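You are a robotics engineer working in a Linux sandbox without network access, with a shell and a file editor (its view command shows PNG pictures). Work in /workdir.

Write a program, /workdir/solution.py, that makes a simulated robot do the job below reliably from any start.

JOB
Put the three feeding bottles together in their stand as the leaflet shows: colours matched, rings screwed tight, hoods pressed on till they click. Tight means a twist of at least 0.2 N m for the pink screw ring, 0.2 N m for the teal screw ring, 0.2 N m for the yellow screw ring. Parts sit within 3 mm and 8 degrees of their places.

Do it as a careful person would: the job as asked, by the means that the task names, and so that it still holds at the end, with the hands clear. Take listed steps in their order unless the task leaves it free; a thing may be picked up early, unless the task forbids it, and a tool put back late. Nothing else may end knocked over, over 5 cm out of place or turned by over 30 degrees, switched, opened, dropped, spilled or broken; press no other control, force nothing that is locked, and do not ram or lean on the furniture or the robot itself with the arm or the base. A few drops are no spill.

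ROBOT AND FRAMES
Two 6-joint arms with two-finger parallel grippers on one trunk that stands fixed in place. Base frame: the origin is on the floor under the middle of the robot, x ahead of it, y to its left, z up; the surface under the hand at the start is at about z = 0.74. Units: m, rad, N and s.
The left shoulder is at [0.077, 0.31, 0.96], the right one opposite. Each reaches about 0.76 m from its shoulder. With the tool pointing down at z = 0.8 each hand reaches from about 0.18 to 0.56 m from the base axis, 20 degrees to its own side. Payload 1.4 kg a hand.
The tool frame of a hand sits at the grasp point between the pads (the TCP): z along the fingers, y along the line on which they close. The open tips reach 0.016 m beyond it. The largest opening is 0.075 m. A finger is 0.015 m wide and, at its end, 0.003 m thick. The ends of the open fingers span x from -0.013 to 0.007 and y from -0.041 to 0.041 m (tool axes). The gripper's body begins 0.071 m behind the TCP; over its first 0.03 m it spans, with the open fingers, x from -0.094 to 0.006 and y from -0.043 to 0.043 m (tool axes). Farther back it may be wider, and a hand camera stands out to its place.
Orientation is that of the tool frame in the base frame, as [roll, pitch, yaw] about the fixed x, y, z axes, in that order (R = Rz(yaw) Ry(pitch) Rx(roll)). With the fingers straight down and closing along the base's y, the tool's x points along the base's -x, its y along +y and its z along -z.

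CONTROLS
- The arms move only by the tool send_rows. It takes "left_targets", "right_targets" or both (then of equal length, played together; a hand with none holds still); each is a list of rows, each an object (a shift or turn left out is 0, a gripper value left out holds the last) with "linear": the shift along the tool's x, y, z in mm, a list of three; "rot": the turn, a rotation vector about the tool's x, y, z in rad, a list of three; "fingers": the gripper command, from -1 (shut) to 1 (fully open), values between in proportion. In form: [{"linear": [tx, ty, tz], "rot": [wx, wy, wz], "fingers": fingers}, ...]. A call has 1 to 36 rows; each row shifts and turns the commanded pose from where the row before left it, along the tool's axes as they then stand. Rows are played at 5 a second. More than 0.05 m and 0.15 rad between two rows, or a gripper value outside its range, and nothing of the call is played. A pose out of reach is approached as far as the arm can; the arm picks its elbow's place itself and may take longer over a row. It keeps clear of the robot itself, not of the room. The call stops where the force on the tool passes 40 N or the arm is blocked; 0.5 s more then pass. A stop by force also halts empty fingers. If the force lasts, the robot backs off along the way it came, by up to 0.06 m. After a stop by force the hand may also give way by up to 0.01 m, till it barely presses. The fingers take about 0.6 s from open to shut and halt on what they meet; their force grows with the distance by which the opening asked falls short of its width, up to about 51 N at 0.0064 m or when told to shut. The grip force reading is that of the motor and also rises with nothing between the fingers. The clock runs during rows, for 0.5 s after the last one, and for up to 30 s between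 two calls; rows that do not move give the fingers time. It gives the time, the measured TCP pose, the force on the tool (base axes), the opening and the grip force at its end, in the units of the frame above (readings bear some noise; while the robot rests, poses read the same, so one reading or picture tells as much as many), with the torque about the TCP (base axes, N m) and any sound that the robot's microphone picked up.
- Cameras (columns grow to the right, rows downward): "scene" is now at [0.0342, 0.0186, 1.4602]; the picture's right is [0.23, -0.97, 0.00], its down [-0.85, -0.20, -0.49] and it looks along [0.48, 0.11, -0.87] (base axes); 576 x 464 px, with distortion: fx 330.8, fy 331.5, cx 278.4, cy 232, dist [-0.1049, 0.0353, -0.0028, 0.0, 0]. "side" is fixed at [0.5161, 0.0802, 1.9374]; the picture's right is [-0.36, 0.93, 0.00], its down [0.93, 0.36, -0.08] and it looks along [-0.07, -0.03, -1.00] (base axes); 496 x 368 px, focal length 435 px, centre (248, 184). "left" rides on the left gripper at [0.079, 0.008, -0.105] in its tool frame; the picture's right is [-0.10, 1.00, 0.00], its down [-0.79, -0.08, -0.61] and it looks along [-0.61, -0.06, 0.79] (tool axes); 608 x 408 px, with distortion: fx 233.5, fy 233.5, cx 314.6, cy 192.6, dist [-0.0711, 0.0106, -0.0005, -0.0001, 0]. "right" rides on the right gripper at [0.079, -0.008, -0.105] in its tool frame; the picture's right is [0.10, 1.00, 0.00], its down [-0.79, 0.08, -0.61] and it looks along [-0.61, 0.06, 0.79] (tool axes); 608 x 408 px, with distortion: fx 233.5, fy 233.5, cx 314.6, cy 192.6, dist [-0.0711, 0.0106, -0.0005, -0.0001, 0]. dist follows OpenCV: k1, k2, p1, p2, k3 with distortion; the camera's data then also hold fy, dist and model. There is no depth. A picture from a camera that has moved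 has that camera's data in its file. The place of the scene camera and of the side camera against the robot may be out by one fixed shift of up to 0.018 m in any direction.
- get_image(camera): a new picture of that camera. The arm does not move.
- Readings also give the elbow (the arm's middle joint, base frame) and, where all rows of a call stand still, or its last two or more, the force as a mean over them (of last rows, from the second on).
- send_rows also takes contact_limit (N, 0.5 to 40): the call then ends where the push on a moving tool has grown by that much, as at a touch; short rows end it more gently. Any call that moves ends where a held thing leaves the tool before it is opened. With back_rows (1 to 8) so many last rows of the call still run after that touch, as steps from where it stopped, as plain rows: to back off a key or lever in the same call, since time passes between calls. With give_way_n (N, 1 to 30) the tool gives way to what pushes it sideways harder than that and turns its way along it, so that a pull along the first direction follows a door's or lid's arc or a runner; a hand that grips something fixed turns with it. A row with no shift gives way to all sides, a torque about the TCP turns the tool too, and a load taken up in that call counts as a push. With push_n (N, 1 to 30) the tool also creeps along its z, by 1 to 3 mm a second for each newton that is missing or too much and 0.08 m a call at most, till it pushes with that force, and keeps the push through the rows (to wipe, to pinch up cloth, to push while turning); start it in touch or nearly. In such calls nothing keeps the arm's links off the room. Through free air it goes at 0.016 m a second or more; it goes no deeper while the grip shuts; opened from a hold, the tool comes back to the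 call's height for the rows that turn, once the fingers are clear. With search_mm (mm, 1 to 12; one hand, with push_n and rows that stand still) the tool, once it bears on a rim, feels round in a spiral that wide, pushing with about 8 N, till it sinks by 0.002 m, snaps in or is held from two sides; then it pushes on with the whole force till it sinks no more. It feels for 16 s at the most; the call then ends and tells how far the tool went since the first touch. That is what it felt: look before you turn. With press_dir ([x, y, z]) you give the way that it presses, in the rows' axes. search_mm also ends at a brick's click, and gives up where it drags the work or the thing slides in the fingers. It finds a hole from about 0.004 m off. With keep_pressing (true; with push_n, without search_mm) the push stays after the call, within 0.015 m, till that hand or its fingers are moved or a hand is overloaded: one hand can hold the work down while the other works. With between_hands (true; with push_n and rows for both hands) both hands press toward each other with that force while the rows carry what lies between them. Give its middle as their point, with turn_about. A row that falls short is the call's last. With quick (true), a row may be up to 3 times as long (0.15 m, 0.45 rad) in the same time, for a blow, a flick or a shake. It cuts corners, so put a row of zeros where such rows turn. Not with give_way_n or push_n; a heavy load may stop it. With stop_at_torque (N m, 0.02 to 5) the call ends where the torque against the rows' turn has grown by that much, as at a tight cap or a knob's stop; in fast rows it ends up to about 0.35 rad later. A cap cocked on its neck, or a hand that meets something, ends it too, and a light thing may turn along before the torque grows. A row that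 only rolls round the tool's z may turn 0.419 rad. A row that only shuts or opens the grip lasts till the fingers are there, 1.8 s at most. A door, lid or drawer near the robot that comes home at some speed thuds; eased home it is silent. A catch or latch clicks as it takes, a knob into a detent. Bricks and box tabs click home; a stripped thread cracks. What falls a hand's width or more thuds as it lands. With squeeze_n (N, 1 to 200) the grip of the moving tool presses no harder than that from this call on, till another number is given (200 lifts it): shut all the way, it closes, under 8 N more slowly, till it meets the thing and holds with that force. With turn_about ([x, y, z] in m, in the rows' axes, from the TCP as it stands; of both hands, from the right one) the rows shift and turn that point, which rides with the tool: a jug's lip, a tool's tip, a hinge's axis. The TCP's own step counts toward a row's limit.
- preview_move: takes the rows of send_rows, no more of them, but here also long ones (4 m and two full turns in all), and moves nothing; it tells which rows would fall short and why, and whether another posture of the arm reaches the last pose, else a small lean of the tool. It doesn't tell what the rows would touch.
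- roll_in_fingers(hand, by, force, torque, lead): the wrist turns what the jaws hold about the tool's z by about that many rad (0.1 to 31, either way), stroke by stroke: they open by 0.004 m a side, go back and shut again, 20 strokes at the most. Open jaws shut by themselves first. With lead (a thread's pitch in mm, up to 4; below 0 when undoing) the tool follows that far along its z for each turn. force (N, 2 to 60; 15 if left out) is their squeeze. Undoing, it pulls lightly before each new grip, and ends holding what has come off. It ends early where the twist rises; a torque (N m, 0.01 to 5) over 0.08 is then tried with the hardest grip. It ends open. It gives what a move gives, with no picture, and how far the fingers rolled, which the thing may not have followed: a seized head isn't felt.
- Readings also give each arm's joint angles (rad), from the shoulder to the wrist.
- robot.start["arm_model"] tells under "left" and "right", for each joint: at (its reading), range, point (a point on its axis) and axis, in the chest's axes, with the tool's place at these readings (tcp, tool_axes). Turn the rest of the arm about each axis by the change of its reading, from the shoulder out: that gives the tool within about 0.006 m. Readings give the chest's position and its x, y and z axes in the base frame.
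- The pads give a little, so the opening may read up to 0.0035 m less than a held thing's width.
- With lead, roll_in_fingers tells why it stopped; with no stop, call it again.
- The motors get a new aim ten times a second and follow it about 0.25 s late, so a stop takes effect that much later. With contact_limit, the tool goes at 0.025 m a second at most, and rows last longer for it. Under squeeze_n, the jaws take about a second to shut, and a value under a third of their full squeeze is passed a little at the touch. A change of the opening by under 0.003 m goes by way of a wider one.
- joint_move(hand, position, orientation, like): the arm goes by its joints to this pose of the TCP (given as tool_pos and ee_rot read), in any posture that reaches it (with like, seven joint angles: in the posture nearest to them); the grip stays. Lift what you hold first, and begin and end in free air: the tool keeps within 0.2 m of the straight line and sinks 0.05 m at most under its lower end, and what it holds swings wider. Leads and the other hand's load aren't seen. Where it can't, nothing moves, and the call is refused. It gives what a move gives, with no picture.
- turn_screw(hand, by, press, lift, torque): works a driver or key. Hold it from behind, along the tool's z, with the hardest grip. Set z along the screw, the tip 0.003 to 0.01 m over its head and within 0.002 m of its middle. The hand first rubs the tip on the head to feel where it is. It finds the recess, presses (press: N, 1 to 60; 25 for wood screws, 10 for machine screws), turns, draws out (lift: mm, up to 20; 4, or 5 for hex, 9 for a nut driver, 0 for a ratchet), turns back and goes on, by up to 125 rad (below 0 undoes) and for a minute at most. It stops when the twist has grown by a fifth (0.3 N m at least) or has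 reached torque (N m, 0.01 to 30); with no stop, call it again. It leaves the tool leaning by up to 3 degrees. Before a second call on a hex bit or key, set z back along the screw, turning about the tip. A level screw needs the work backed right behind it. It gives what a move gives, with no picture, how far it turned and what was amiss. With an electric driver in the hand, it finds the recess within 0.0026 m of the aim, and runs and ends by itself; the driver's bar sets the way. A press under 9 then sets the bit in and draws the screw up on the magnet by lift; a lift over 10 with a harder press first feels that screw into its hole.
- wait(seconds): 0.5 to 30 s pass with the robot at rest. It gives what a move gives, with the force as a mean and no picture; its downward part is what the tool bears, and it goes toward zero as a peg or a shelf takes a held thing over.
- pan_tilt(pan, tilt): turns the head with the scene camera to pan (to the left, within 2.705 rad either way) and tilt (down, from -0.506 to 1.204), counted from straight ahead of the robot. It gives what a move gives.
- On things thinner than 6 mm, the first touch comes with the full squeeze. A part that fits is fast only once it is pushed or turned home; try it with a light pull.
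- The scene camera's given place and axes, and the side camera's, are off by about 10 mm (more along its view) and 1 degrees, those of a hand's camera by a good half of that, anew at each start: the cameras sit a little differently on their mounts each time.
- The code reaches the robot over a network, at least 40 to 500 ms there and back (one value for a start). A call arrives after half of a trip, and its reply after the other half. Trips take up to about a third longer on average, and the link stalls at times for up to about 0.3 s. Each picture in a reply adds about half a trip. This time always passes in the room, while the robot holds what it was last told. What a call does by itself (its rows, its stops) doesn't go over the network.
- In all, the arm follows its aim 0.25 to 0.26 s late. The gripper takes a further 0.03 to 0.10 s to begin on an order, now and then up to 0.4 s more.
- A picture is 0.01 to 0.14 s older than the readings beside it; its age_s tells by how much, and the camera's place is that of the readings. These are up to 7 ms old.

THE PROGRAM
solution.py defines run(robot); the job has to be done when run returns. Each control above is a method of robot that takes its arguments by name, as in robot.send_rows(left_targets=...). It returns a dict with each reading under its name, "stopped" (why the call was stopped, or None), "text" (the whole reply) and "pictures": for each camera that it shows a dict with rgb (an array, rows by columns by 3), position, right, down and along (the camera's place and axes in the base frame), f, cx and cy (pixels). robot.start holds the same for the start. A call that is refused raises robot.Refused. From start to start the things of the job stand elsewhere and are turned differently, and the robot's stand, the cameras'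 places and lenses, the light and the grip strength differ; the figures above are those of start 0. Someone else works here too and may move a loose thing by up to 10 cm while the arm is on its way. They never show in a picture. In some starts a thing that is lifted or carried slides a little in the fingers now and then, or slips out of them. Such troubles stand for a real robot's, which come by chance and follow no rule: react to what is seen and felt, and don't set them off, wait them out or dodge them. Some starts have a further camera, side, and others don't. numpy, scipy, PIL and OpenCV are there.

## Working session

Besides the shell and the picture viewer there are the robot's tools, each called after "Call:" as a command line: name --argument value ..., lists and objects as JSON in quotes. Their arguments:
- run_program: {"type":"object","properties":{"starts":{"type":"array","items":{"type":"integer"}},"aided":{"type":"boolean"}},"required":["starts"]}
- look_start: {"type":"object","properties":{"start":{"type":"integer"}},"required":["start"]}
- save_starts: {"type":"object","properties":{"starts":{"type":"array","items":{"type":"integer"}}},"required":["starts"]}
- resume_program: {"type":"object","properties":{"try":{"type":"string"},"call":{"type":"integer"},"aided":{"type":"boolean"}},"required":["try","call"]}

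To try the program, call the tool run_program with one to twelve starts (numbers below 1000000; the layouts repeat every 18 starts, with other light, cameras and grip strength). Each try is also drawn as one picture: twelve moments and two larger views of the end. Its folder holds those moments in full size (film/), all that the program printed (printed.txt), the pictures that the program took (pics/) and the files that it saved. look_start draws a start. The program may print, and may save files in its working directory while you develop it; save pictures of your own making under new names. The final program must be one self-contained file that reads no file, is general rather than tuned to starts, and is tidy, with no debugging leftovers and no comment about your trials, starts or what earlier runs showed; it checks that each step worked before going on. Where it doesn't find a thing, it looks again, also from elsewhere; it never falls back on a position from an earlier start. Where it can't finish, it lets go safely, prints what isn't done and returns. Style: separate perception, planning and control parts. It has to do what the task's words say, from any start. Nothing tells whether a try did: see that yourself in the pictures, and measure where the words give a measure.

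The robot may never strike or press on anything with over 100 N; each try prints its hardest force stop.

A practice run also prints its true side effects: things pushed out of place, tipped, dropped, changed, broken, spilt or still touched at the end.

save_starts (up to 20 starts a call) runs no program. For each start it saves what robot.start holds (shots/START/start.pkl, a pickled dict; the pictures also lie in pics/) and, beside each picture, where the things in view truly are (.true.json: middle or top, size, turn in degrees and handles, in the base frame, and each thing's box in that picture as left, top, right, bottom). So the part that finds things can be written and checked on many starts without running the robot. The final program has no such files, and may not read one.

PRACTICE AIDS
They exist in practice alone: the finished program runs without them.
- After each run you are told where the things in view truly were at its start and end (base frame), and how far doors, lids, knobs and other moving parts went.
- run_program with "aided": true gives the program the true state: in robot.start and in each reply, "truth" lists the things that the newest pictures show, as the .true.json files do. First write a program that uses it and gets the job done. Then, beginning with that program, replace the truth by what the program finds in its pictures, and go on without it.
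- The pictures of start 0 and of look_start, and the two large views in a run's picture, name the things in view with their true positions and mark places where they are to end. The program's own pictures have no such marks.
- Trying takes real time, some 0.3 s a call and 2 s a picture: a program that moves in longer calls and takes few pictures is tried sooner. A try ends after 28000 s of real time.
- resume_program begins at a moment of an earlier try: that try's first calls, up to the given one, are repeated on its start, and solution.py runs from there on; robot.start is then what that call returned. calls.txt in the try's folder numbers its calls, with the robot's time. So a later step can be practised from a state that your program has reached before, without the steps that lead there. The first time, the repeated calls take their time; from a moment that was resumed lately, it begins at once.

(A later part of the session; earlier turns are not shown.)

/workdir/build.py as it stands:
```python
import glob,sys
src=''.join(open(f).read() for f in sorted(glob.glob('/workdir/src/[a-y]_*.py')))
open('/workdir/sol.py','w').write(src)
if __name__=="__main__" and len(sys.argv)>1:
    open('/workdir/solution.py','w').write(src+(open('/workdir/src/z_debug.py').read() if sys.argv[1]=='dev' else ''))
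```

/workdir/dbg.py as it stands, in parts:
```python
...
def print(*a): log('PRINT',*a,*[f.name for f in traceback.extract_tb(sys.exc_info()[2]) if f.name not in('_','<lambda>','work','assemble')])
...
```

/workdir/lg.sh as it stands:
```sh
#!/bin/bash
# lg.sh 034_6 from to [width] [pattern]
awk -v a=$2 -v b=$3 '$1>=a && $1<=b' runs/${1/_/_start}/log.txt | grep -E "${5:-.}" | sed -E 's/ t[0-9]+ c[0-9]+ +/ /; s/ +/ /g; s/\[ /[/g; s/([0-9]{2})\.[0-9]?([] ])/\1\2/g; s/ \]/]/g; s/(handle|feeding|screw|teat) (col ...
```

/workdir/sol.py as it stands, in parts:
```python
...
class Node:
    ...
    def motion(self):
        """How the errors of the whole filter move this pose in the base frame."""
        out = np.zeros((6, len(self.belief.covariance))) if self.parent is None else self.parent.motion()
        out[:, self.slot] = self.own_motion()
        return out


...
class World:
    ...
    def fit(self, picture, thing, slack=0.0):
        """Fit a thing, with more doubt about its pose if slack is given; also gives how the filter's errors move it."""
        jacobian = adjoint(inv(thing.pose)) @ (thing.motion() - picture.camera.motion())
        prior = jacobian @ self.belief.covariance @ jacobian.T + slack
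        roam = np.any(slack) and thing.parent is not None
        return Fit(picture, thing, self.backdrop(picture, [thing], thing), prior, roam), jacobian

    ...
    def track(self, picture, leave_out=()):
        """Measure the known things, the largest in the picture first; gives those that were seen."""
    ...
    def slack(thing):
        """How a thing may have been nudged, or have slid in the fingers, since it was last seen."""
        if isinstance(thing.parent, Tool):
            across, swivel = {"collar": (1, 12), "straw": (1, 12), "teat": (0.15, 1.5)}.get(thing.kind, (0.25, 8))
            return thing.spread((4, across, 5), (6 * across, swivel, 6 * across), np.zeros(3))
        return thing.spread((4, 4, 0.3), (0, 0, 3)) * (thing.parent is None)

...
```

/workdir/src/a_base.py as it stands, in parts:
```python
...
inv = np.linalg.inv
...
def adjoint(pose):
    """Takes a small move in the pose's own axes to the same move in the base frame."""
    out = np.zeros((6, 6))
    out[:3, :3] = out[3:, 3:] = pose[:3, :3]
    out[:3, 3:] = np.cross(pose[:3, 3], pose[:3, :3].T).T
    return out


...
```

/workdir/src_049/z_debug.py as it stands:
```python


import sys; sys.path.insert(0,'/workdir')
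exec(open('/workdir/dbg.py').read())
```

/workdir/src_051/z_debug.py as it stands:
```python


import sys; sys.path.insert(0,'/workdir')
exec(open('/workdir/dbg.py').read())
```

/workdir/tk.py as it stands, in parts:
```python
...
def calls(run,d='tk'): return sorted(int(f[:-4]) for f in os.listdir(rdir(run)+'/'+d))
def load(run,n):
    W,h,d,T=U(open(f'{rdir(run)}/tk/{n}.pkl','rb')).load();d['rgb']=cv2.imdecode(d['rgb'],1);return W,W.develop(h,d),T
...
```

View /workdir/v/a.png

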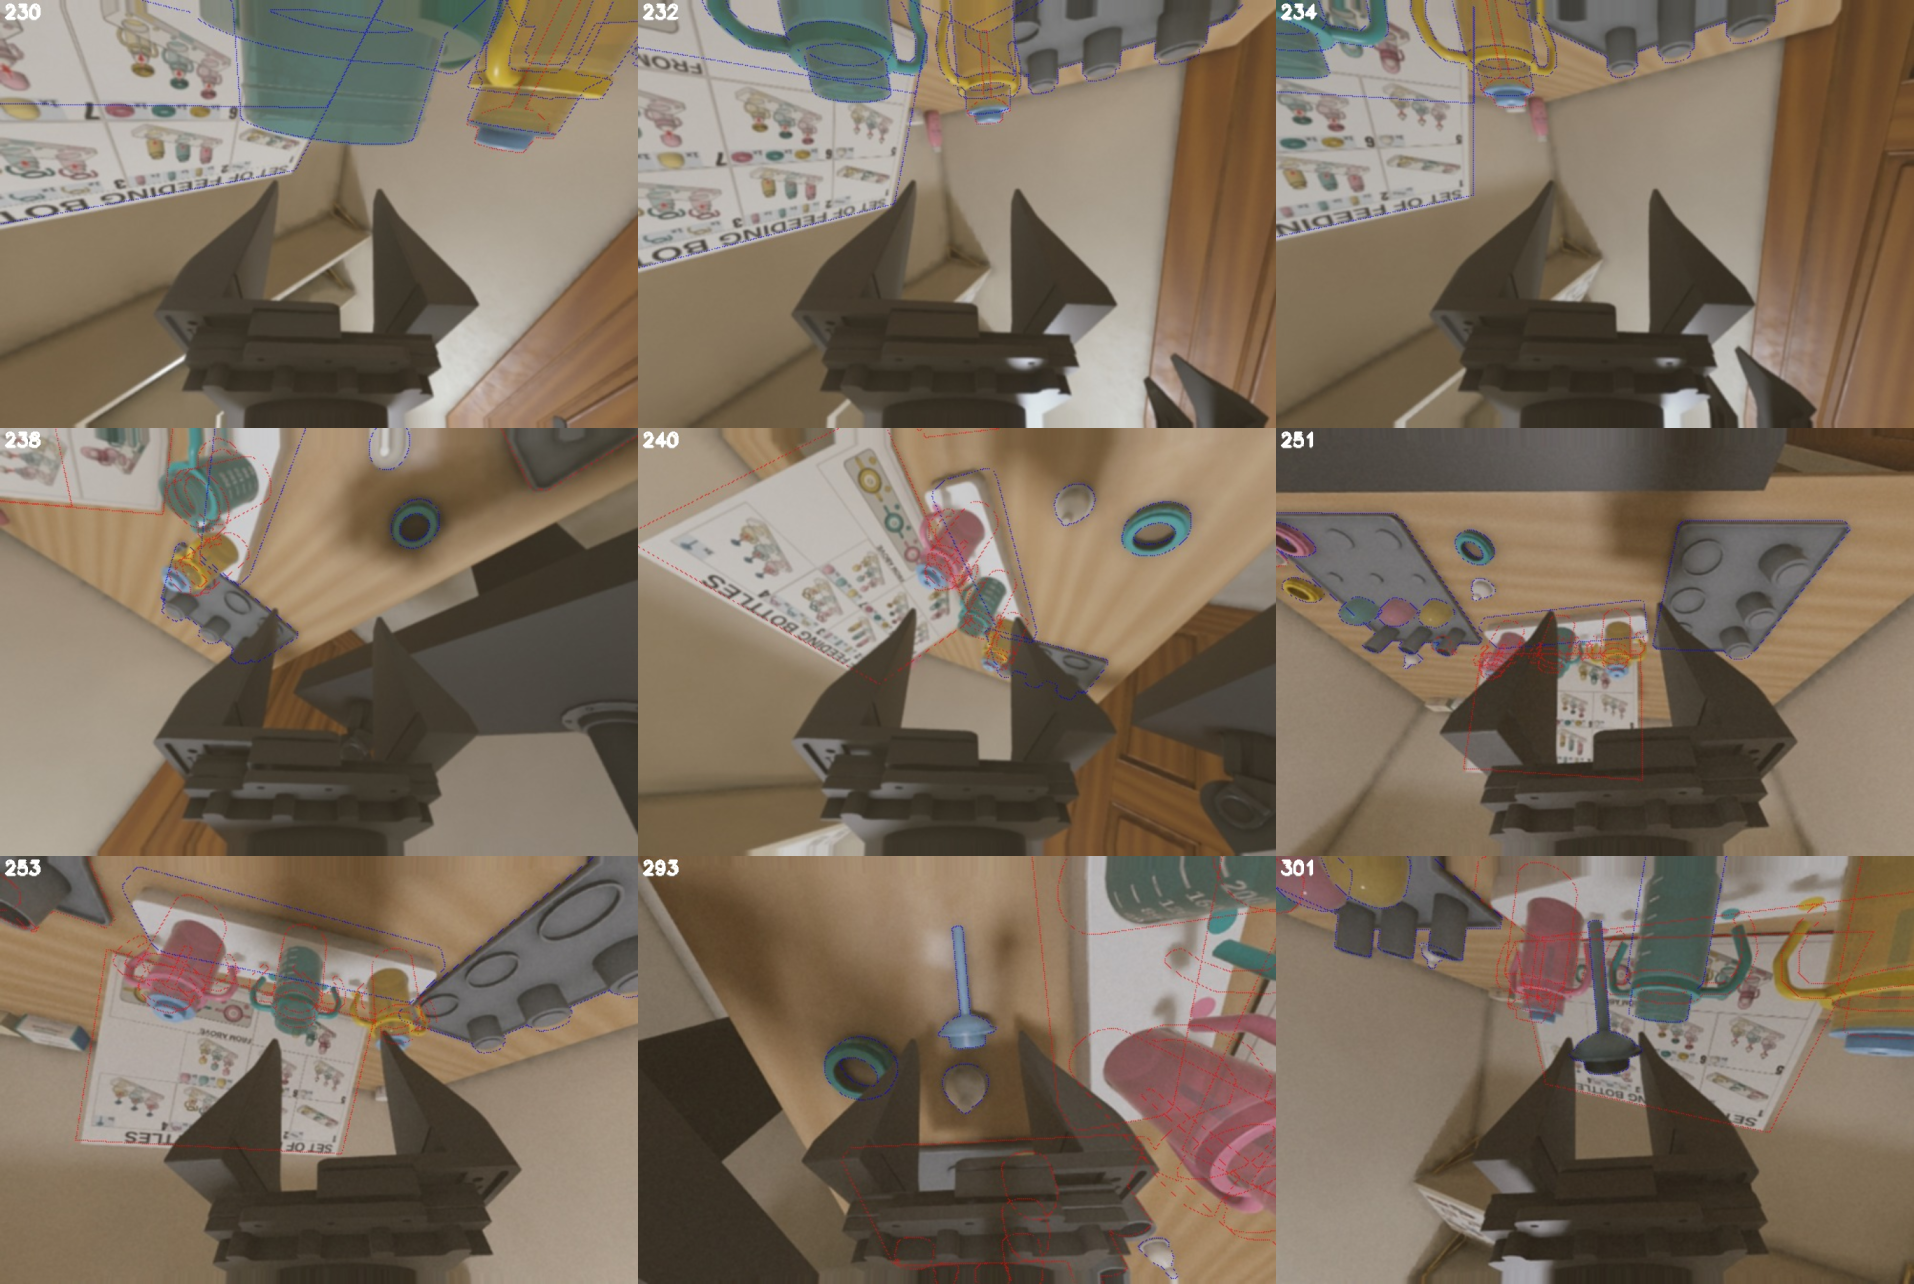

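```bash
cd /workdir; python3 build.py >/dev/null; cat > t70.py <<'E'
from tk import *
run='054_137'
print(calls(run))
for n in [c for c in calls(run) if 219<=c<=313]:
    W,p,T=load(run,n);s=W.stand;t=[x for x in T if 'stand' in x['name']]
    b=s.position*1000;J=adjoint(inv(s.pose))@s.motion();sd=np.sqrt((J@W.belief.covariance@J.T).diagonal())
    f=W.fit(p,s)[0];g=W.fit(p,s,W.slack(s))[0]
    W.track(p)
    print(n,b,'->',s.position*1000,'sd',sd[:3]*1000,'fit %.2f view %.2f sur %.1f'%(f.support,f.in_view,f.surprise),f.delta[:3]*1000,'slack %.2f %.1f'%(g.support,g.surprise),g.delta[:3]*1000)
E
python3 t70.py
```

```text
[20, 22, 24, 26, 28, 30, 33, 35, 37, 39, 41, 43, 45, 47, 53, 55, 57, 63, 65, 67, 73, 76, 78, 87, 89, 91, 97, 99, 101, 107, 109, 111, 116, 119, 121, 127, 129, 131, 137, 139, 141, 150, 152, 156, 165, 167, 169, 180, 182, 185, 190, 192, 194, 203, 206, 209, 217, 219, 221, 230, 232, 234, 236, 238, 240, 242, 244, 246, 248, 251, 253, 255, 257, 259, 261, 264, 267, 279, 282, 291, 293, 299, 301, 303, 311, 313, 316, 319, 328, 330, 332, 334, 336, 338, 340, 342, 344, 356, 358, 361, 364, 372, 374, 376, 378, 384, 386, 397, 399, 401, 403, 405, 407, 410, 419, 421, 423, 425, 427, 429, 431, 433, 435, 437, 439, 441, 443, 445, 447, 449, 451, 453, 455, 457, 459, 461, 463, 473, 475, 477, 479, 481, 483, 485, 487, 489, 491, 493, 495, 497, 499, 501, 503, 505, 507, 509, 511, 514, 523, 526, 528, 530]
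219 [484.1 186.5 739.3] -> [484.6 186.4 739.3] sd [2.3 2.3 0.2] fit 0.50 view 0.31 sur 2.0 [-2.3 -1.5  0.2] slack 0.50 0.8 [-2.5 -2.6 -0.1]
221 [484.6 186.4 739.3] -> [484.2 186.4 739.3] sd [2.3 2.2 0.2] fit 0.00 view 0.00 sur 0.0 [0. 0. 0.] slack 0.00 0.0 [0. 0. 0.]
230 [484.2 186.4 739.3] -> [483.8 187.  739.3] sd [2.4 2.3 0.2] fit 0.00 view 0.00 sur 0.0 [0. 0. 0.] slack 0.00 0.0 [0. 0. 0.]
232 [483.8 187.  739.3] -> [483.8 187.  739.3] sd [2.3 2.3 0.2] fit 0.00 view 0.00 sur 0.0 [0. 0. 0.] slack 0.00 0.0 [0. 0. 0.]
234 [483.8 187.  739.3] -> [483.8 186.9 739.3] sd [2.3 2.3 0.2] fit 0.00 view 0.00 sur 0.0 [0. 0. 0.] slack 0.00 0.0 [0. 0. 0.]
236 [483.8 186.9 739.3] -> [470.6 184.7 739.2] sd [2.3 2.2 0.2] fit 0.50 view 0.54 sur 0.0 [-0.   0.1 -0. ] slack 0.53 3.8 [-0.   7.  -0.1]
238 [470.7 184.6 739.2] -> [473.4 185.4 739.2] sd [2.6 2.5 0.4] fit 0.76 view 0.19 sur 3.5 [-0.4 -4.3  1.7] slack 0.76 1.1 [-0.1 -4.9  0.6]
240 [473.4 185.4 739.2] -> [471.8 185.3 739.1] sd [2.5 2.2 0.4] fit 0.78 view 0.42 sur 5.9 [ 0.3  3.9 -2.8] slack 0.79 1.3 [-0.1  5.  -0.6]
242 [471.8 185.2 739.1] -> [472.5 185.  739. ] sd [2.3 2.2 0.4] fit 0.60 view 0.44 sur 1.9 [-0.3 -2.4  0.8] slack 0.69 7.6 [ -0.4 -12.    1.2]
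244 [472.5 185.  739. ] -> [468.6 182.3 738.9] sd [2.3 2.2 0.4] fit 0.53 view 0.45 sur 4.9 [-0.2  3.1 -2.2] slack 0.57 4.8 [-7.3  3.8 -1.7]
246 [468.6 182.3 738.9] -> [468.7 182.4 738.9] sd [4.  2.3 0.5] fit 0.00 view 0.26 sur 0.0 [0. 0. 0.] slack 0.26 4.2 [-1.2 -7.1  0.7]
248 [468.7 182.4 738.9] -> [468.7 182.3 738.9] sd [4.  2.3 0.5] fit 0.08 view 0.30 sur 0.4 [ 2.2 -0.2  0.4] slack 0.51 9.1 [  1.6 -12.9   1.2]
251 [468.6 182.3 738.9] -> [466.2 182.2 738.7] sd [4.  2.3 0.5] fit 0.76 view 0.47 sur 2.5 [ 1.1  2.9 -1.5] slack 0.76 0.9 [ 1.4  3.9 -0.4]
253 [466.2 182.2 738.7] -> [466.2 182.5 738.7] sd [2.3 2.2 0.5] fit 0.62 view 0.50 sur 1.0 [ 1.5 -0.1 -0.1] slack 0.63 0.2 [1.9 0.  0. ]
255 [466.2 182.5 738.7] -> [466.2 182.6 738.7] sd [2.2 2.2 0.4] fit 0.30 view 0.16 sur 0.1 [-0.1  0.2 -0.1] slack 0.35 4.2 [-1.3 -7.   0.4]
257 [466.2 182.6 738.7] -> [466.2 182.6 738.7] sd [2.2 2.2 0.4] fit 0.00 view 0.03 sur 0.0 [0. 0. 0.] slack 0.00 0.0 [0. 0. 0.]
259 [466.2 182.6 738.7] -> [466.1 182.6 738.7] sd [2.2 2.2 0.4] fit 0.00 view 0.00 sur 0.0 [0. 0. 0.] slack 0.00 0.0 [0. 0. 0.]
261 [466.1 182.6 738.7] -> [466.2 182.6 738.7] sd [2.2 2.2 0.4] fit 0.00 view 0.00 sur 0.0 [0. 0. 0.] slack 0.00 0.0 [0. 0. 0.]
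264 [466.2 182.6 738.7] -> [466.2 182.6 738.7] sd [2.2 2.2 0.4] fit 0.10 view 0.24 sur 0.0 [ 0.   0.2 -0.1] slack 0.49 10.9 [ -1.6 -14.3   1.3]
267 [466.2 182.6 738.7] -> [466.2 182.6 738.7] sd [2.2 2.2 0.4] fit 0.00 view 0.12 sur 0.0 [ 0.6 -1.2  1.3] slack 0.50 6.0 [-0.6 -9.7  0.7]
279 [466.2 182.6 738.7] -> [466.2 182.6 738.7] sd [2.2 2.2 0.4] fit 0.00 view 0.11 sur 0.0 [0. 0. 0.] slack 0.00 0.0 [0. 0. 0.]
282 [466.2 182.6 738.7] -> [466.6 182.7 738.7] sd [2.2 2.2 0.4] fit 0.65 view 0.28 sur 0.9 [-0.  -1.2  0.5] slack 0.65 0.4 [-0.2 -1.7 -0.5]
291 [466.6 182.7 738.7] -> [466.4 182.4 738.7] sd [2.2 2.2 0.4] fit 0.00 view 0.19 sur 0.0 [ 0.1  0.4 -0.3] slack 0.43 2.6 [-1.1 -6.6  0.2]
293 [466.4 182.4 738.7] -> [466.3 182.5 738.7] sd [2.1 2.  0.4] fit 0.00 view 0.20 sur 0.0 [-0.  -0.3  0.2] slack 0.35 2.9 [-0.  -6.9  0.4]
299 [466.3 182.5 738.7] -> [466.3 182.4 738.7] sd [2.  2.  0.4] fit 0.00 view 0.24 sur 0.0 [ 0.3  0.7 -0.7] slack 0.42 2.6 [ 1.3 -6.4  0. ]
301 [466.3 182.4 738.7] -> [466.4 183.5 739. ] sd [2.  2.  0.4] fit 0.16 view 0.20 sur 0.3 [ 0.3 -0.6  0.4] slack 0.43 9.7 [  1.1 -12.6   1.8]
303 [466.4 183.5 739. ] -> [466.4 183.5 739. ] sd [2.  2.  0.4] fit 0.00 view 0.00 sur 0.0 [0. 0. 0.] slack 0.00 0.0 [0. 0. 0.]
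311 [466.4 183.5 739. ] -> [466.4 183.5 739. ] sd [2.1 2.1 0.4] fit 0.00 view 0.00 sur 0.0 [0. 0. 0.] slack 0.00 0.0 [0. 0. 0.]
313 [466.4 183.5 739. ] -> [466.5 183.6 739. ] sd [2.1 2.1 0.4] fit 0.31 view 0.18 sur 0.1 [-0.4  0.3 -0.1] slack 0.26 5.2 [-0.7 -7.4  0.2]
```

```bash
cd /workdir; ./lg.sh 054_138 45 160 200 | grep -vE "^[0-9]+ (travel|settle|glide)" | cut -c1-200 | head -90
```

```text
45 look left 9 d [-0.3 0.3 -0.8] bad
47 look left 8 d [-0.6 -0.3 -0.6] bad
47 pick left hood [467 -174 769] y0 t0 true [471 -173 770] y-90 t0 site 0 cost -0.8 tilt 42 incl 0 [-46 70 -38 18 -15 16]
56 grip 0.0544 [-1.2 0.5 -1.5]
58 look left 7 d [-0.4 -0.3 0.2] bad HELD [-6.8 0. -0.4] [-38 -0.3 -42]
60 MOVED hood [300 18 825] t99 [338 35 767] t151 _drop open set_fingers
61 MOVED hood [338 35 767] t151 [335 33 767] t149 _drop back_off glide
61 DROPPED hood [299 19 826]
61 FIND ['pink hood']
63 look scene 20 d bad
63 found hood [335 33 766] y-150 t141 true [335 33 767] y-95 t149
65 look right 17 d [0.2 -0.6 -0.2] bad
68 look left 11 d [-0.5 -0.6 -0.3] bad
70 look left 8 d [0.7 -0.7 -0.4] bad
72 look left 9 d [-0.5 0.1 -0.1] bad
72 rest hood [335 34 767] y-163 t157 true [335 33 767] y-95 t149 True 0.88
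74 look left 11 d [-0.1 1. 1.2] bad
76 look left 11 d [-0.3 0.1 -0.3] bad
76 pick left hood [335 34 766] y-163 t150 true [335 33 767] y-95 t149 site 0 cost 34 tilt 48 incl 0 [-36 30 52 -35 -23 22]
86 grip 0.0544 [0.1 -0.1 0.1]
88 look left 8 d [0.2 0.1 -0.] bad white_teat(0.8 0.00 1.0 0) HELD [-5.6 0.1 3.3] [56 0.4 10]
88 GOAL tilt 111 False hood [335 35 795] y-163 t148 true [335 35 796] y-94 t149
88 relay [299 19 765]
90 look left 7 d [-0.1 0.2 -0.4] bad HELD [-5.5 0.1 3.2] [56 0.1 10]
94 MOVED hood [300 18 765] t112 [299 22 765] t120 let_go open set_fingers
95 relay done hood [299 19 765] y177 t111 true [299 22 765] y-129 t120
97 look left 6 d [-0.2 -0. -0.5] bad
97 found hood [298 23 766] y-162 t103 true [299 22 765] y-129 t120
99 look left 7 d [-0.2 -0.4 0.1] bad
101 look left 12 d [0.3 0.4 -0.3] bad
101 rest hood [298 23 765] y-178 t118 true [299 22 765] y-129 t120 True 0.90
103 look left 10 d [0.2 0.3 -0.] bad
105 look left 9 d [-0.6 -0.5 0.3] bad
105 pick left hood [299 23 765] y179 t119 true [299 22 765] y-129 t120 site 0 cost 18 tilt 53 incl 6 [-38 30 56 -39 -34 38]
108 grip 0.0547 [0.2 -0.4 0.3]
110 look left 7 d [0.5 0.3 0.] bad HELD [0.7 0. 1.9] [51 0.1 -24]
110 GOAL tilt 25 False hood [295 25 793] y-179 t117 true [296 23 793] y-129 t120
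110 relay [311 19 775]
112 look left 6 d [0.2 -0.7 -0.6] bad HELD [0.8 0.1 1.6] [51 -0. -24]
118 MOVED hood [312 18 776] t28 [313 -1 766] t0 let_go open set_fingers
119 relay done hood [311 18 775] y166 t25 true [313 -1 766] y94 t0
121 look left 6 d [0.5 0.1 0.7] bad
121 found hood [312 0. 766] y0 t0 true [313 -1 766] y94 t0
123 look left 8 d [-0. 0.3 0.1] bad
125 look left 8 d [-0.1 0.8 -0.3] bad
125 rest hood [312 -0.3 766] y0 t0 true [313 -1 766] y94 t0 True 0.86
127 look left 9 d [-0.8 0.7 -1.2] bad
129 look left 7 d [0.2 -0.2 0.3] bad
129 pick left hood [312 -0.2 766] y0 t0 true [313 -1 766] y94 t0 site 0 cost -1.9 tilt 12 incl 0 [-50 41 11 29 -7. 32]
135 grip 0.0544 [-0.4 0. 0.3]
137 look left 6 d [0.5 -0.1 0.2] bad HELD [-2.8 0. 1.] [-11 -0.2 -56]
137 GOAL tilt 0 True hood [310 2. 793] y0 t1 true [311 1 793] y94 t1
137 OK hood [310 2. 793] y0 t1 true [311 1 793] y94 t1
137 relay [311 19 766]
139 look left 6 d [-0.2 -0.4 0.1] bad HELD [-2.6 0. 0.9] [-11 -0.4 -56]
144 relay done hood [309 21 766] y0 t0 true [310 21 766] y93 t0
146 look left 6 d [0.2 -0.2 0.6] bad
149 look left 6 d [-0.1 0.7 0.2] bad
149 pick left teat [547 59 759] y0 t0 true [546 61 760] y-41 t0 site 0 cost -0.8 tilt 23 incl 0 [-26 63 -28 32 -2. 4.]
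153 grip 0.04 [-0.8 0.7 -2.1]
155 look left 5 d [-0.1 0.8 0.1] bad HELD [-5.1 0.1 2.1] [-23 0. -52]
156 MOVED white bottle stand [455 175 754] t0 [372 243 754] t0 _drop go travel
156 MOVED collar [540 456 760] t51 [531 488 760] t51 _drop go travel
156 MOVED vent straw [342 -62 757] t76 [328 -74 757] t76 _drop go travel
156 MOVED collar [282 622 756] t63 [289 664 756] t63 _drop go travel
156 MOVED vent straw [369 -311 758] t85 [364 -315 756] t82 _drop go travel
156 MOVED bottle [367 362 802] t0 [325 383 802] t0 _drop go travel
156 MOVED collar [430 557 775] t0 [433 602 775] t0 _drop go travel
156 MOVED ring [312 -261 754] t0 [303 -274 754] t0 _drop go travel
156 MOVED ring [330 86 750] t0 [246 118 750] t0 _drop go travel
156 ! {'the left forearm leant on something, up to 42 N': '', 'stopped in row 21 (left hand)': 'the arm was blocked (forearm on something outside); the commanded pose is now the measured one'}
156 PRINT stopped in row 21 (left hand): the arm was blocked (forearm on something outside); the commanded pose is now the measured one _run _drop go travel follow
156 END
```

```bash
cd /workdir; ./lg.sh 054_141 45 220 170 | grep -vE "^[0-9]+ (travel|settle|glide|look)" | cut -c1-170 | head -70; ls runs/054_start138/st | tr '\n' ' '; sed -n 225,557p src/c_plan.py
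```

```text
48 pick right hood [491 -83 770] y0 t0 - site 0 cost -1.0 tilt 30 incl 0 [24 45 5. 14 14 -25]
54 grip 0.0544 [0.2 0.1 0.2]
56 PRINT no free path _run _drop go path
62 pick left teat [413 -171 763] y0 t0 true [412 -173 764] y-90 t0 site 0 cost -0.5 tilt 29 incl 0 [-55 69 -40 33 8. -15]
66 grip 0.04 [0.3 -0.1 -2.3]
70 MOVED teat [573 53 818] t106 [559 84 753] t118 _drop open set_fingers
71 DROPPED teat [573 55 817]
71 FIND ['white teat']
73 found teat [561 86 753] y39 t116 true [559 84 753] y-27 t118
82 rest teat [559 86 753] y34 t118 true [559 84 753] y-27 t118 True 0.94
88 pick right teat [559 85 753] y35 t118 true [559 84 753] y-27 t118 site 0 cost 43 tilt 37 incl 11 [28 81 -51 37 30 114]
92 PRINT the right hand is held off its aim _drop pick close_on settle
99 rest teat [560 86 753] y35 t117 true [559 84 753] y-27 t118 True 0.95
104 pick left teat [560 87 753] y35 t118 true [559 84 753] y-27 t118 site 0 cost 50 tilt 13 incl 2 [-24 75 -55 57 -5. 30]
111 grip 0.0329 [-0.5 -0.2 -0.5]
113 GOAL tilt 114 False teat [560 86 782] y37 t113 true [559 84 782] y-19 t113
113 relay [311 103 753]
119 relay done teat [311 103 753] y-45 t114 true [310 100 753] y-97 t119
125 found teat [311 102 753] y-50 t118 true [310 100 753] y-97 t119
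125 rest teat [310 102 753] y-47 t118 true [310 100 753] y-97 t119 True 0.97
129 pick left teat [311 101 752] y-47 t118 true [310 100 753] y-97 t119 site 0 cost 31 tilt 4 incl -1 [-48 32 31 29 4. 89]
133 MOVED teat [310 101 753] t114 [312 98 753] t115 close_on grip set_fingers
133 grip 0.0331 [1.1 -0.8 0.9]
135 GOAL tilt 114 False teat [314 98 782] y-45 t115 true [313 96 782] y-110 t115
135 relay [311 103 753]
141 MOVED teat [311 101 753] t114 [312 99 753] t119 let_go open set_fingers
142 relay done teat [312 103 753] y-45 t114 true [312 99 753] y-99 t119
144 found teat [311 100 753] y-49 t118 true [312 99 753] y-99 t119 ring [594 -10 749] y0 t0 -
148 found ring [382 -340 749] y0 t0 -
148 rest teat [312 101 752] y-48 t117 true [312 99 753] y-99 t119 True 0.67
152 pick left teat [313 101 752] y-48 t118 true [312 99 753] y-99 t119 site 0 cost 31 tilt 15 incl -1 [-53 35 30 29 15 85]
156 grip 0.033 [0.8 -0.8 0.3]
158 GOAL tilt 114 False teat [315 96 783] y-48 t117 true [314 94 783] y-111 t117
158 relay [311 103 753]
164 MOVED teat [311 101 753] t114 [311 98 753] t119 let_go open set_fingers
165 relay done teat [311 102 753] y-45 t114 true [311 98 753] y-97 t119
167 found teat [312 100 752] y-47 t119 true [311 98 753] y-97 t119
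171 rest teat [312 100 753] y-45 t112 true [311 98 753] y-97 t119 False 0.49
177 pick left teat [312 100 752] y-46 t118 true [311 98 753] y-97 t119 site 0 cost 31 tilt 16 incl 0 [-54 35 30 29 16 83]
180 grip 0.0331 [1.2 -1. 0.6]
182 GOAL tilt 114 False teat [314 96 782] y-46 t116 true [314 94 783] y-112 t117
182 relay [311 103 753]
187 MOVED teat [309 103 753] t114 [311 100 753] t119 let_go open set_fingers
188 relay done teat [310 104 753] y-45 t114 true [311 100 753] y-96 t119
194 rest teat [311 102 753] y-46 t118 true [311 100 753] y-96 t119 True 0.96
200 pick left teat [311 102 752] y-46 t118 true [311 100 753] y-96 t119 site 0 cost 32 tilt 16 incl 0 [-54 35 30 28 16 82]
204 grip 0.033 [1.6 -1.4 1.5]
206 GOAL tilt 114 False teat [314 98 782] y-45 t117 true [314 96 783] y-104 t117
206 relay [311 103 753]
214 relay done teat [310 103 753] y180 t114 true [310 103 752] y121 t117
214 END


def posture_cost(joints):
    """Grows as joint readings near their ends, a straight elbow or a locked wrist; infinite past them."""
    spare = np.minimum(joints - JOINT_LOW, JOINT_HIGH - joints).min(-1)
    bend, side = joints[..., 2] - STRAIGHT_ELBOW, abs(joints[..., 4])
    cost = (2 * ramp(spare, 0.3, 0.05) ** 2 + 10 * ramp(bend, 0.65, 0.15) ** 3 + 3 * ramp(side, 0.3, 1.4) ** 2
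            + 0.15 * joints[..., 5] ** 2 + 3 * ramp(joints[..., 1], -0.3, -0.9))
    return np.where((spare > 0.04) & (side < 1.4) & (abs(joints[..., 0]) < 1.45), cost, np.inf)


def tried_before(part, tools):
    """How many times each tool pose, or one much like it, has been tried on a part in vain."""
    return sum(ramp(np.linalg.norm(tools - tool, axis=(-2, -1)), 0.7, 0.2) for tool in part.tried_grasps)


def densify(joints, step):
    way = np.r_[0, np.cumsum(abs(np.diff(joints, axis=0)).max(1))]
    return resample(joints, way, np.linspace(0, way[-1], 2 + int(way[-1] / step)))


def press_limit(joints, wrench=PRESS):
    """How hard an arm can press before its command leads it so far that it counts as blocked."""
    tools = link_frames(joints)[:, -1, :3, 3]
    led = link_frames(joints + yielding(joints, tools, 15 * wrench))[:, -1, :3, 3]
    return 15 * GREATEST_LEAD / norm(led - tools)


def wedging(centre, side, share=1.0):
    """The motion that leans a bottle to a side, on the edge of its bottom, until it wedges in its well."""
    edge = centre * (1, 1, 0) + (TABLE + 6 * MM) * Z + 26.4 * MM * side
    return about(edge, spin(np.cross(Z, side), share * 6.5 * DEG))


def holding(side, press, moment=0.0):
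    """The force that presses a leant bottle onto the edge of its bottom, and the moment that wedges it."""
    return np.r_[press * (0.1 * side - Z), moment * np.cross(Z, side)]


GREATEST_LEAD = 0.085
STROKE_OPENING = 0.07
Stroke = namedtuple("Stroke", "merit hand start angle press side")


class Planner:
    def __init__(self, world):
        self.world = world
        self.random = np.random.default_rng(1)

    def clearance(self, terrain, hand, joints, gap, upward=1.0, load=None):
        """How far the arm, with its load, stays from everything else at each of several postures."""
        frames = self.world.tools[hand].frames(joints)
        gripper = carry(frames[:, 6], HAND_CLOUD + np.reshape(gap, (-1, 1, 1)) * HAND_OPENING)
        clouds = [gripper, carry(frames[:, 3], WRIST_CLOUD), carry(frames[:, 2], FOREARM_CLOUD)]
        if load is not None:
            clouds.append(carry(frames[:, 6] @ load.local, load.shape.points[:: 1 + len(load.shape.points) // 120]))
        other = HANDS[hand == "left"]
        own, others = frames[:, 2:, None, :3, 3], self.world.tools[other].frames(PARKED[other])[:, :3, 3]
        from_self = np.minimum(norm(own - others).min((1, 2)) - 0.15, frames[:, 3:, 0, 3].min(1) - 0.11)
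        return np.minimum(terrain.clearance(np.concatenate(clouds, 1), upward), from_self)

    def costs(self, terrain, hand, tools, gaps, lift=0.03):
        """What it costs to bring the open fingers to each tool pose and to lift them away again."""
        tool, layout = self.world.tools[hand], tools.shape[:-2]
        tools, gaps = tools.reshape(-1, 4, 4), np.broadcast_to(gaps, layout).ravel()
        out = np.where((abs(tools[:, 2, 1]) < 0.75) & (tools[:, 2, 2] < 0.2), 6 * tools[:, 2, 1] ** 2, np.inf)
        for weight, distance in ((1.0, 0.0), (0.3, lift)):
            chosen = np.flatnonzero(np.isfinite(out))
            joints = tool.solve(backed_off(tools[chosen], distance))
            out[chosen] += weight * posture_cost(joints - tool.offset)
            joints, chosen = joints[np.isfinite(out[chosen])], chosen[np.isfinite(out[chosen])]
            for first in range(0, len(chosen), 500):
                batch = slice(first, first + 500)
                room = self.clearance(terrain, hand, joints[batch], gaps[chosen[batch]], upward=4.0)
                out[chosen[batch]] += np.where(room > 2 * MM, weight * 1.5 * (ROOMY / np.maximum(room, MM) - 1), np.inf)
        return out.reshape(layout)

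    def relay_poses(self, terrain, part, tilts):
        """Poses in which a part could be set down on free table, between the arms or close by, to be taken up anew."""
        def free(points, level):
            return (terrain.heights(points)[..., level] < TABLE + MM) & (self.world.inside_table(points) > 0.015)

        spots = lattice((0.24, 0.68), (-0.46, 0.75), (TABLE, TABLE), 0.012)
        spots = spots[free(spots, 5)]
        around = revolve([(radius, 0) for radius in (0.04, 0.055, 0.07, 0.09)], np.arange(24) * np.pi / 12)
        room = free(spots[:, None] + around, 2).mean(1)
        central, close = np.maximum(*(norm(spots - base) for base in ARM_BASE.values())), norm(spots - part.position)
        poses = []
        for tilt in tilts:
            yaws = np.arange(0, 360 if tilt else 360 / len(symmetries(part.kind)), 45)
            for rest in spin(Z, yaws * DEG) @ spin(X, tilt * DEG):
                points = carry(rest, part.shape.points)
                merit = np.where(free(spots[:, None] + points[:: len(points) // 60], 4).all(1), room, -np.inf)
                for distance in [central] * 3 + [close] if len(yaws) > 1 else [central] * 6 + [close] * 4:
                    if np.isfinite(merit.max()):
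                        spot = spots[np.argmax(merit - distance)]
                        poses.append(shift(spot - points[:, 2].min() * Z) @ rest)
                        merit[norm(spots - spot) < 0.09] = -np.inf
        return np.reshape(poses, (-1, 4, 4))

    def nearest_rest(self, hand, part, gap):
        """The pose nearest to its usual rest in which a held part can touch down on free table."""
        terrain = Terrain(self.world)
        poses = combine(self.relay_poses(terrain, part, range(0, 181, 15)),
                        symmetries(part.kind)[::1 + 2 * (part.kind != "collar")])
        costs = self.costs(terrain, hand, poses @ inv(part.local), gap)
        if not np.isfinite(costs).any():
            raise Trouble(f"no place to put the {part}")
        return poses[np.argmin(costs + 20 * abs(tilt_of(poses) - usual_rests(part.kind)[-1][0] * DEG))]

    def open_view(self, hand, load):
        """Where a hand's camera shows neither its own gripper nor its load."""
        camera, gripper = self.world.cameras[hand], self.world.grippers[hand]
        hidden = (~camera.picture.valid).astype(np.uint8)
        for thing in filter(None, (gripper, load)):
            for patch in sketch(camera.picture, thing.shape, None, inv(camera.local) @ thing.local):
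                cv2.fillConvexPoly(hidden, patch.pixels.astype(np.int32), 1)
        hidden[[0, -1]] = hidden[:, [0, -1]] = 1
        return ~grow(hidden.view(bool), 10)

    def view(self, hand, points, gap, load=None, near=None, subject=(), distance=0.17, used=()):
        """Joints at which a hand's camera sees points from a distance: near a tool pose, away from the eyes used."""
        tool, camera, uniform = self.world.tools[hand], self.world.cameras[hand], self.random.uniform
        centre, count = points.mean(0), 1500
        heading = np.arctan2(*(centre - ARM_BASE[hand])[1::-1])
        tools = (shift(centre + uniform((-0.17, -0.17, distance - 0.15), (0.17, 0.17, distance + 0.03), (count, 3)))
                 @ spin(Z, heading + uniform(-2, 2, count)) @ spin(Y, uniform(-1.1, 0.3, count))
                 @ spin(X, uniform(-0.5, 0.5, count)) @ DOWN)
        if near is not None:
            tools = np.r_[tools, shift(uniform((-0.08, -0.08, 0.01), (0.08, 0.08, 0.13), (count, 3))) @ near
                          @ spin(X, uniform(-0.3, 0.3, count)) @ spin(Y, uniform(-0.3, 0.3, count))]
        joints = tool.solve(tools)
        costs = 0.15 * posture_cost(joints - tool.offset) + (0.5 * norm(joints - tool.joints) if near is None
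                                                             else 2 * norm(joints - np.nan_to_num(tool.solve(near))))
        tools, joints, costs = (values[np.isfinite(costs)] for values in (tools, joints, costs))
        eyes = (tools @ camera.local)[:, None, :3, 3]
        pixels = camera.picture.to_pixels(carry(inv(tools @ camera.local), points))
        shown = pick_pixels(self.open_view(hand, load), pixels)
        rays = points + np.linspace(0.05, 0.8, 16)[:, None, None, None] * (eyes - points)
        shown &= (rays[..., 2] > Terrain(self.world, subject).heights(rays)[..., 0]).all(0)
        costs += 8 * (1 - shown.mean(1)) + 3 * abs(norm(eyes[:, 0] - centre) / distance - 1)
        if subject and tilt_of(subject[0].pose) > 45 * DEG:
            costs += 6 * end_on(subject[0].kind, carry(inv(subject[0].pose), eyes[:, 0]), 65)
        for eye in used:
            costs += 3 * ramp(norm(eyes[:, 0] - eye), 0.12, 0.02)
        best = np.argsort(costs)[:400]
        room = self.clearance(Terrain(self.world), hand, joints[best], gap if load else WIDEST, load=load)
        if not (room > 0.018).any():
            raise Trouble("no free view")
        return joints[best[room > 0.018][0]]

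    def path(self, hand, goal, gap, load=None):
        """Closely spaced joints from here to a goal: straight if that is free, else up, across and down."""
        tool, terrain = self.world.tools[hand], Terrain(self.world)

        def climb(joints, height, stray):
            pose = tool.frames(joints)[-1]
            *drift, pitch = stray * self.random.normal((-0.02, 0, 0, -0.3), (0.05, 0.05, 0, 0.35))
            rises = np.arange(0, height - pose[2, 3], 0.015)[1:, None]
            pitching = about(pose[:3, 3], spin(spin(Z, joints[0])[:3, 1], pitch * ramp(rises[:, 0], 0, 0.12)))
            steps = tool.solve(shift(rises * Z + ramp(rises, 0.03, 0.12) * drift) @ pitching @ pose)
            steps = steps[np.isfinite(steps).all(1)] - tool.offset
            return np.vstack([joints, np.clip(steps, JOINT_LOW + 0.04, JOINT_HIGH - 0.04) + tool.offset])

        # a load is carried low, so that it does not fall far if it slips
        heights = np.arange(min(tool.position[2], tool.frames(goal)[-1, 2, 3], 1.0), 1.13, 0.025)
        trials = sorted(product(heights, range(8)), key=lambda trial: trial[0] + (0.012 if load else 0.3) * trial[1])
        best = np.inf, np.inf, None
        for count, (height, variant) in enumerate(trials):
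            up, down = climb(tool.joints, height, variant > 0), climb(goal, height, variant > 0)[::-1]
            joints = densify(np.r_[up, down], 0.025)
            room = self.clearance(terrain, hand, joints, gap, load=load)
            way = np.r_[0, np.cumsum(norm(np.diff(tool.frames(joints)[:, -1, :3, 3], axis=0)))]
            lack = (np.minimum(ROOMY, np.minimum(room[0] + 0.3 * way, room[-1] + 0.3 * (way[-1] - way))) - room).max()
            best = min(best, (way[-1] + 50 * lack, lack, joints), key=lambda tried: tried[0])
            if best[1] < np.interp(count, (10, 30), (3, 8)) * MM:
                break
        if best[1] > 21 * MM:
            raise Trouble("no free path")
        return best[2]

    def stroke(self, hand, ring, angle, press, side):
        """The best way to turn a ring or hood clockwise by up to an angle, pressed down and leant to a side."""
        options, tool = holds(ring.kind), self.world.tools[hand]
        usable = options.seatable & np.array([site is SITES[ring.kind][0] for site in options.sites])
        tools = shift(ring.position) @ options.poses[usable, ::-1]
        terrain, leant = Terrain(self.world, self.world.parts_at(ring.pose)), wedging(ring.position, side) @ tools
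        costs = self.costs(terrain, hand, np.array([tools, leant]), STROKE_OPENING).max(0)
        costs += 6 * (tools[..., :3, 1] @ np.cross(Z, side)) ** 2 + 6 * tried_before(ring, tools)
        strength = np.zeros(costs.shape)
        strength[costs < 14] = press_limit(tool.solve(leant[costs < 14]), holding(side, 1))
        step, best = 2 * np.pi / tools.shape[1], Stroke(-np.inf, hand, None, 0, 0, side)
        weakest, dearest = strength, costs
        for steps in range(1, 1 + min(int(np.ceil(angle / step)), 26)):
            jump = norm(tool.solve(np.roll(tools, -steps, 1)) - tool.solve(np.roll(tools, 1 - steps, 1))) > 0.45
            weakest = np.minimum(weakest, np.roll(strength, -steps, 1)) * ~jump
            dearest = np.maximum(dearest, np.roll(costs, -steps, 1))
            turn = min(steps * step, angle)
            merit = np.where(weakest > 0, np.log(turn) + 3 * np.minimum(weakest / press, 1) - 0.08 * dearest, -np.inf)
            index = np.unravel_index(np.argmax(merit), merit.shape)
            if merit[index] > best.merit:
                start = shift(-ring.position) @ tools[index]
                best = Stroke(merit[index], hand, start, turn, min(weakest[index], press), side)
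        return best


Pick = namedtuple("Pick", "cost hand site grasp")


class Route:
    """The cheapest way of a part to its seat: straight there, or set down on the table and taken anew."""

    RELAY_COST, PINCH_COST = 5.0, 30.0
    # a pick that goes wrong may send the part out of reach, so its cost counts twice beyond this
    EASY = 8.0
    SKEWS = [(x * DEG, z * DEG) for x in range(-30, 31, 10) for z in range(-30, 31, 10) if 0 < np.hypot(x, z) < 33]

    def __init__(self, planner, part, seat, when="now"):
        """When is "now", "later" (once the earlier steps are done) or "early" (to a relay that stays in reach)."""
        self.planner, self.part, self.seat, self.holds = planner, part, seat, holds(part.kind)
        world, self.early, self.later = planner.world, when == "early", when == "later"
        gone = [part] + [other for other in world.parts
                         if self.later and STEPS.index(other.kind) < STEPS.index(part.kind)]
        towers = None if when == "now" else max(seat[2, 3] + part.shape.points[:, 2].max(), TABLE + 0.13)
        self.around_relays = Terrain(world, gone, towers)
        self.terrain = Terrain(world, gone) if self.early else self.around_relays
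        self.around_seat = Terrain(world, gone + world.parts_at(seat))
        self.gaps = np.array([[site.opening * MM] for site in self.holds.sites])
        self.entry = ENTRIES[part.kind].clear
        self.seating = {hand: self._reach(self.around_seat, hand, seat[None], self.holds.seatable, lift=self.entry)[0]
                        for hand in HANDS}

    def _reach(self, terrain, hand, poses, wanted=slice(None), stride=1, **options):
        """The cost of each hold on the part at each of its poses."""
        out = np.full((len(poses), len(self.gaps)), np.inf)
        tools = poses[:, None, None] @ self.holds.poses[wanted, ::stride]
        out[:, wanted] = self.planner.costs(terrain, hand, tools, self.gaps[wanted], **options).min(2)
        return out

    @cached_property
    def relays(self):
        """The relay poses, the cost from each to the seat, and for each hand the cost onward from each hold."""
        kind = self.part.kind
        stages = STAGES.get(kind, []) if tilt_of(self.part.pose) > 45 * DEG else []
        poses = self.planner.relay_poses(self.around_relays, self.part, [rest[0] for rest in usual_rests(kind)] + stages)
        shaky = tilt_of(poses) > 0.1 if stages else (kind == "collar") & (tilt_of(poses) < 0.5)
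        reach = {hand: self._reach(self.around_relays, hand, poses, stride=1 if kind == "collar" else 3)
                 for hand in HANDS}
        onward = self.seating
        for _ in range(2):
            rest = np.min([(reach[hand] + self.holds.costs + onward[hand]).min(1) for hand in HANDS], 0)
            rest += self.RELAY_COST * (1 + 2 * shaky)
            onward = {hand: np.vstack([self.seating[hand], reach[hand] + rest[:, None]]).min(0) for hand in HANDS}
        if self.early:
            onward = {hand: (reach[hand] + rest[:, None]).min(0, initial=np.inf) for hand in HANDS}
        return poses, rest, onward

    def picks(self, skews):
        """For each hand and skew: the best grasp of each hold on the part where it lies, and its cost."""
        widths = np.array([[site.width * MM] for site in self.holds.sites])
        for hand, (x, z) in product(HANDS, skews):
            if norm(self.part.position - ARM_BASE[hand]) < 0.85:
                moves, own_costs = skewed(self.part.kind, x, z)
                grasps = self.holds.poses @ moves
                tools = self.part.pose @ grasps
                costs = self.planner.costs(self.terrain, hand, tools, self.gaps) + own_costs[:, None]
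                if self.planner.world.parts_at(self.part.pose):
                    costs += np.minimum(self.planner.costs(self.terrain, hand, tools, widths), 25)
                costs += 4 * tried_before(self.part, tools)
                costs += np.maximum(costs - self.EASY, 0)
                yield hand, grasps[np.arange(len(grasps)), costs.argmin(1)], costs.min(1)

    def pinches(self, hand, count=50000):
        """Picks by any thin bit of the part, to fetch it from where no proper hold reaches."""
        part, random, site = self.part, self.planner.random, Site((0, 0, 0), 8, 30, tip=6)
        body = carry(part.pose, self.holds.body[:: 1 + len(self.holds.body) // 4000])
        heading = np.arctan2(*(part.position - ARM_BASE[hand])[1::-1])
        aside, tilt, roll = random.uniform((-0.8, 0, -1), (0.8, 1.25, 1), (count, 3)).T
        tools = (shift(random.choice(body, count)) @ spin(Z, heading + aside) @ spin(Y, -tilt) @ DOWN @ spin(Z, roll)
                 @ shift(-site.contact))
        costs = self.planner.costs(self.terrain, hand, tools, site.opening * MM)
        for index in np.flatnonzero(costs < 30)[:800]:
            points, grasp = carry(inv(tools[index]), body), inv(part.pose) @ tools[index]
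            room, width = site.room(points), site.pinched(points, -2)
            if room > 2 and width > 4:
                x, y, z = grasp[:3, 1]
                there = replace(site, at=tuple(carry(grasp, site.contact)[0] / MM), width=width,
                                turn=np.arctan2(-x, y) / DEG, roll=np.arcsin(z) / DEG)
                flaws = 6 * ramp(room, 8, 2) + site.pinched(points, 4) - width
                yield Pick(self.PINCH_COST + 2 * (costs[index] + flaws), hand, there, grasp)

    def best_pick(self, ready=None):
        def cheapest(onward):
            found = [Pick(np.inf, None, None, None)]
            for hand, grasps, costs in picks:
                total = costs + onward[hand] - 2 * (hand == ready)
                found.append(Pick(total.min(), hand, self.holds.sites[total.argmin()], grasps[total.argmin()]))
            return min(found, key=lambda pick: pick.cost)

        def easiest():
            return min((costs.min() for *_, costs in picks), default=np.inf)

        picks = list(self.picks([(0, 0)]))
        if easiest() > 13:
            picks += self.picks(self.SKEWS)
        direct = cheapest(self.seating)
        best = cheapest(self.relays[2]) if self.early or direct.cost > easiest() + self.RELAY_COST + 2 else direct
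        if best.cost < self.PINCH_COST + 25 or self.later:
            return best
        nearer = min(HANDS, key=lambda hand: norm(self.part.position - ARM_BASE[hand]))
        return min([best] + [pick for _ in range(4) for pick in self.pinches(nearer)], key=lambda pick: pick.cost)

    def best_goal(self, hand, site):
        """Where to take the part as it lies in the hand: a pose, and whether that is its seat."""
        def cheapest(terrain, poses, extra, **options):
            poses = poses[:, None] @ symmetries(self.part.kind)
            tools = poses @ inv(self.part.local)
            costs = self.planner.costs(terrain, hand, tools, site.opening * MM, **options) + extra
            return (costs.min(), poses.reshape(-1, 4, 4)[np.argmin(costs)]) if costs.size else (np.inf, None)

        fit_to_seat = site.seat_tilt > 0 and np.pi - tilt_of(self.part.local) < (site.seat_tilt + 10) * DEG
        ban = 0 if fit_to_seat and not self.early else np.inf
        seated = cheapest(self.around_seat, self.seat[None], ban, lift=self.entry)
        relayed = seated
        if seated[0] > self.RELAY_COST + 2:
            poses, onward, _ = self.relays
            risk = 25 * (1 - site.firmness) * norm(poses[:, :3, 3] - self.part.position)
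            relayed = cheapest(self.terrain, poses, (onward + risk)[:, None])
        if min(seated[0], relayed[0]) == np.inf:
            return self.planner.nearest_rest(hand, self.part, site.opening * MM), False
        return (seated[1], True) if seated[0] <= relayed[0] else (relayed[1], False)
```

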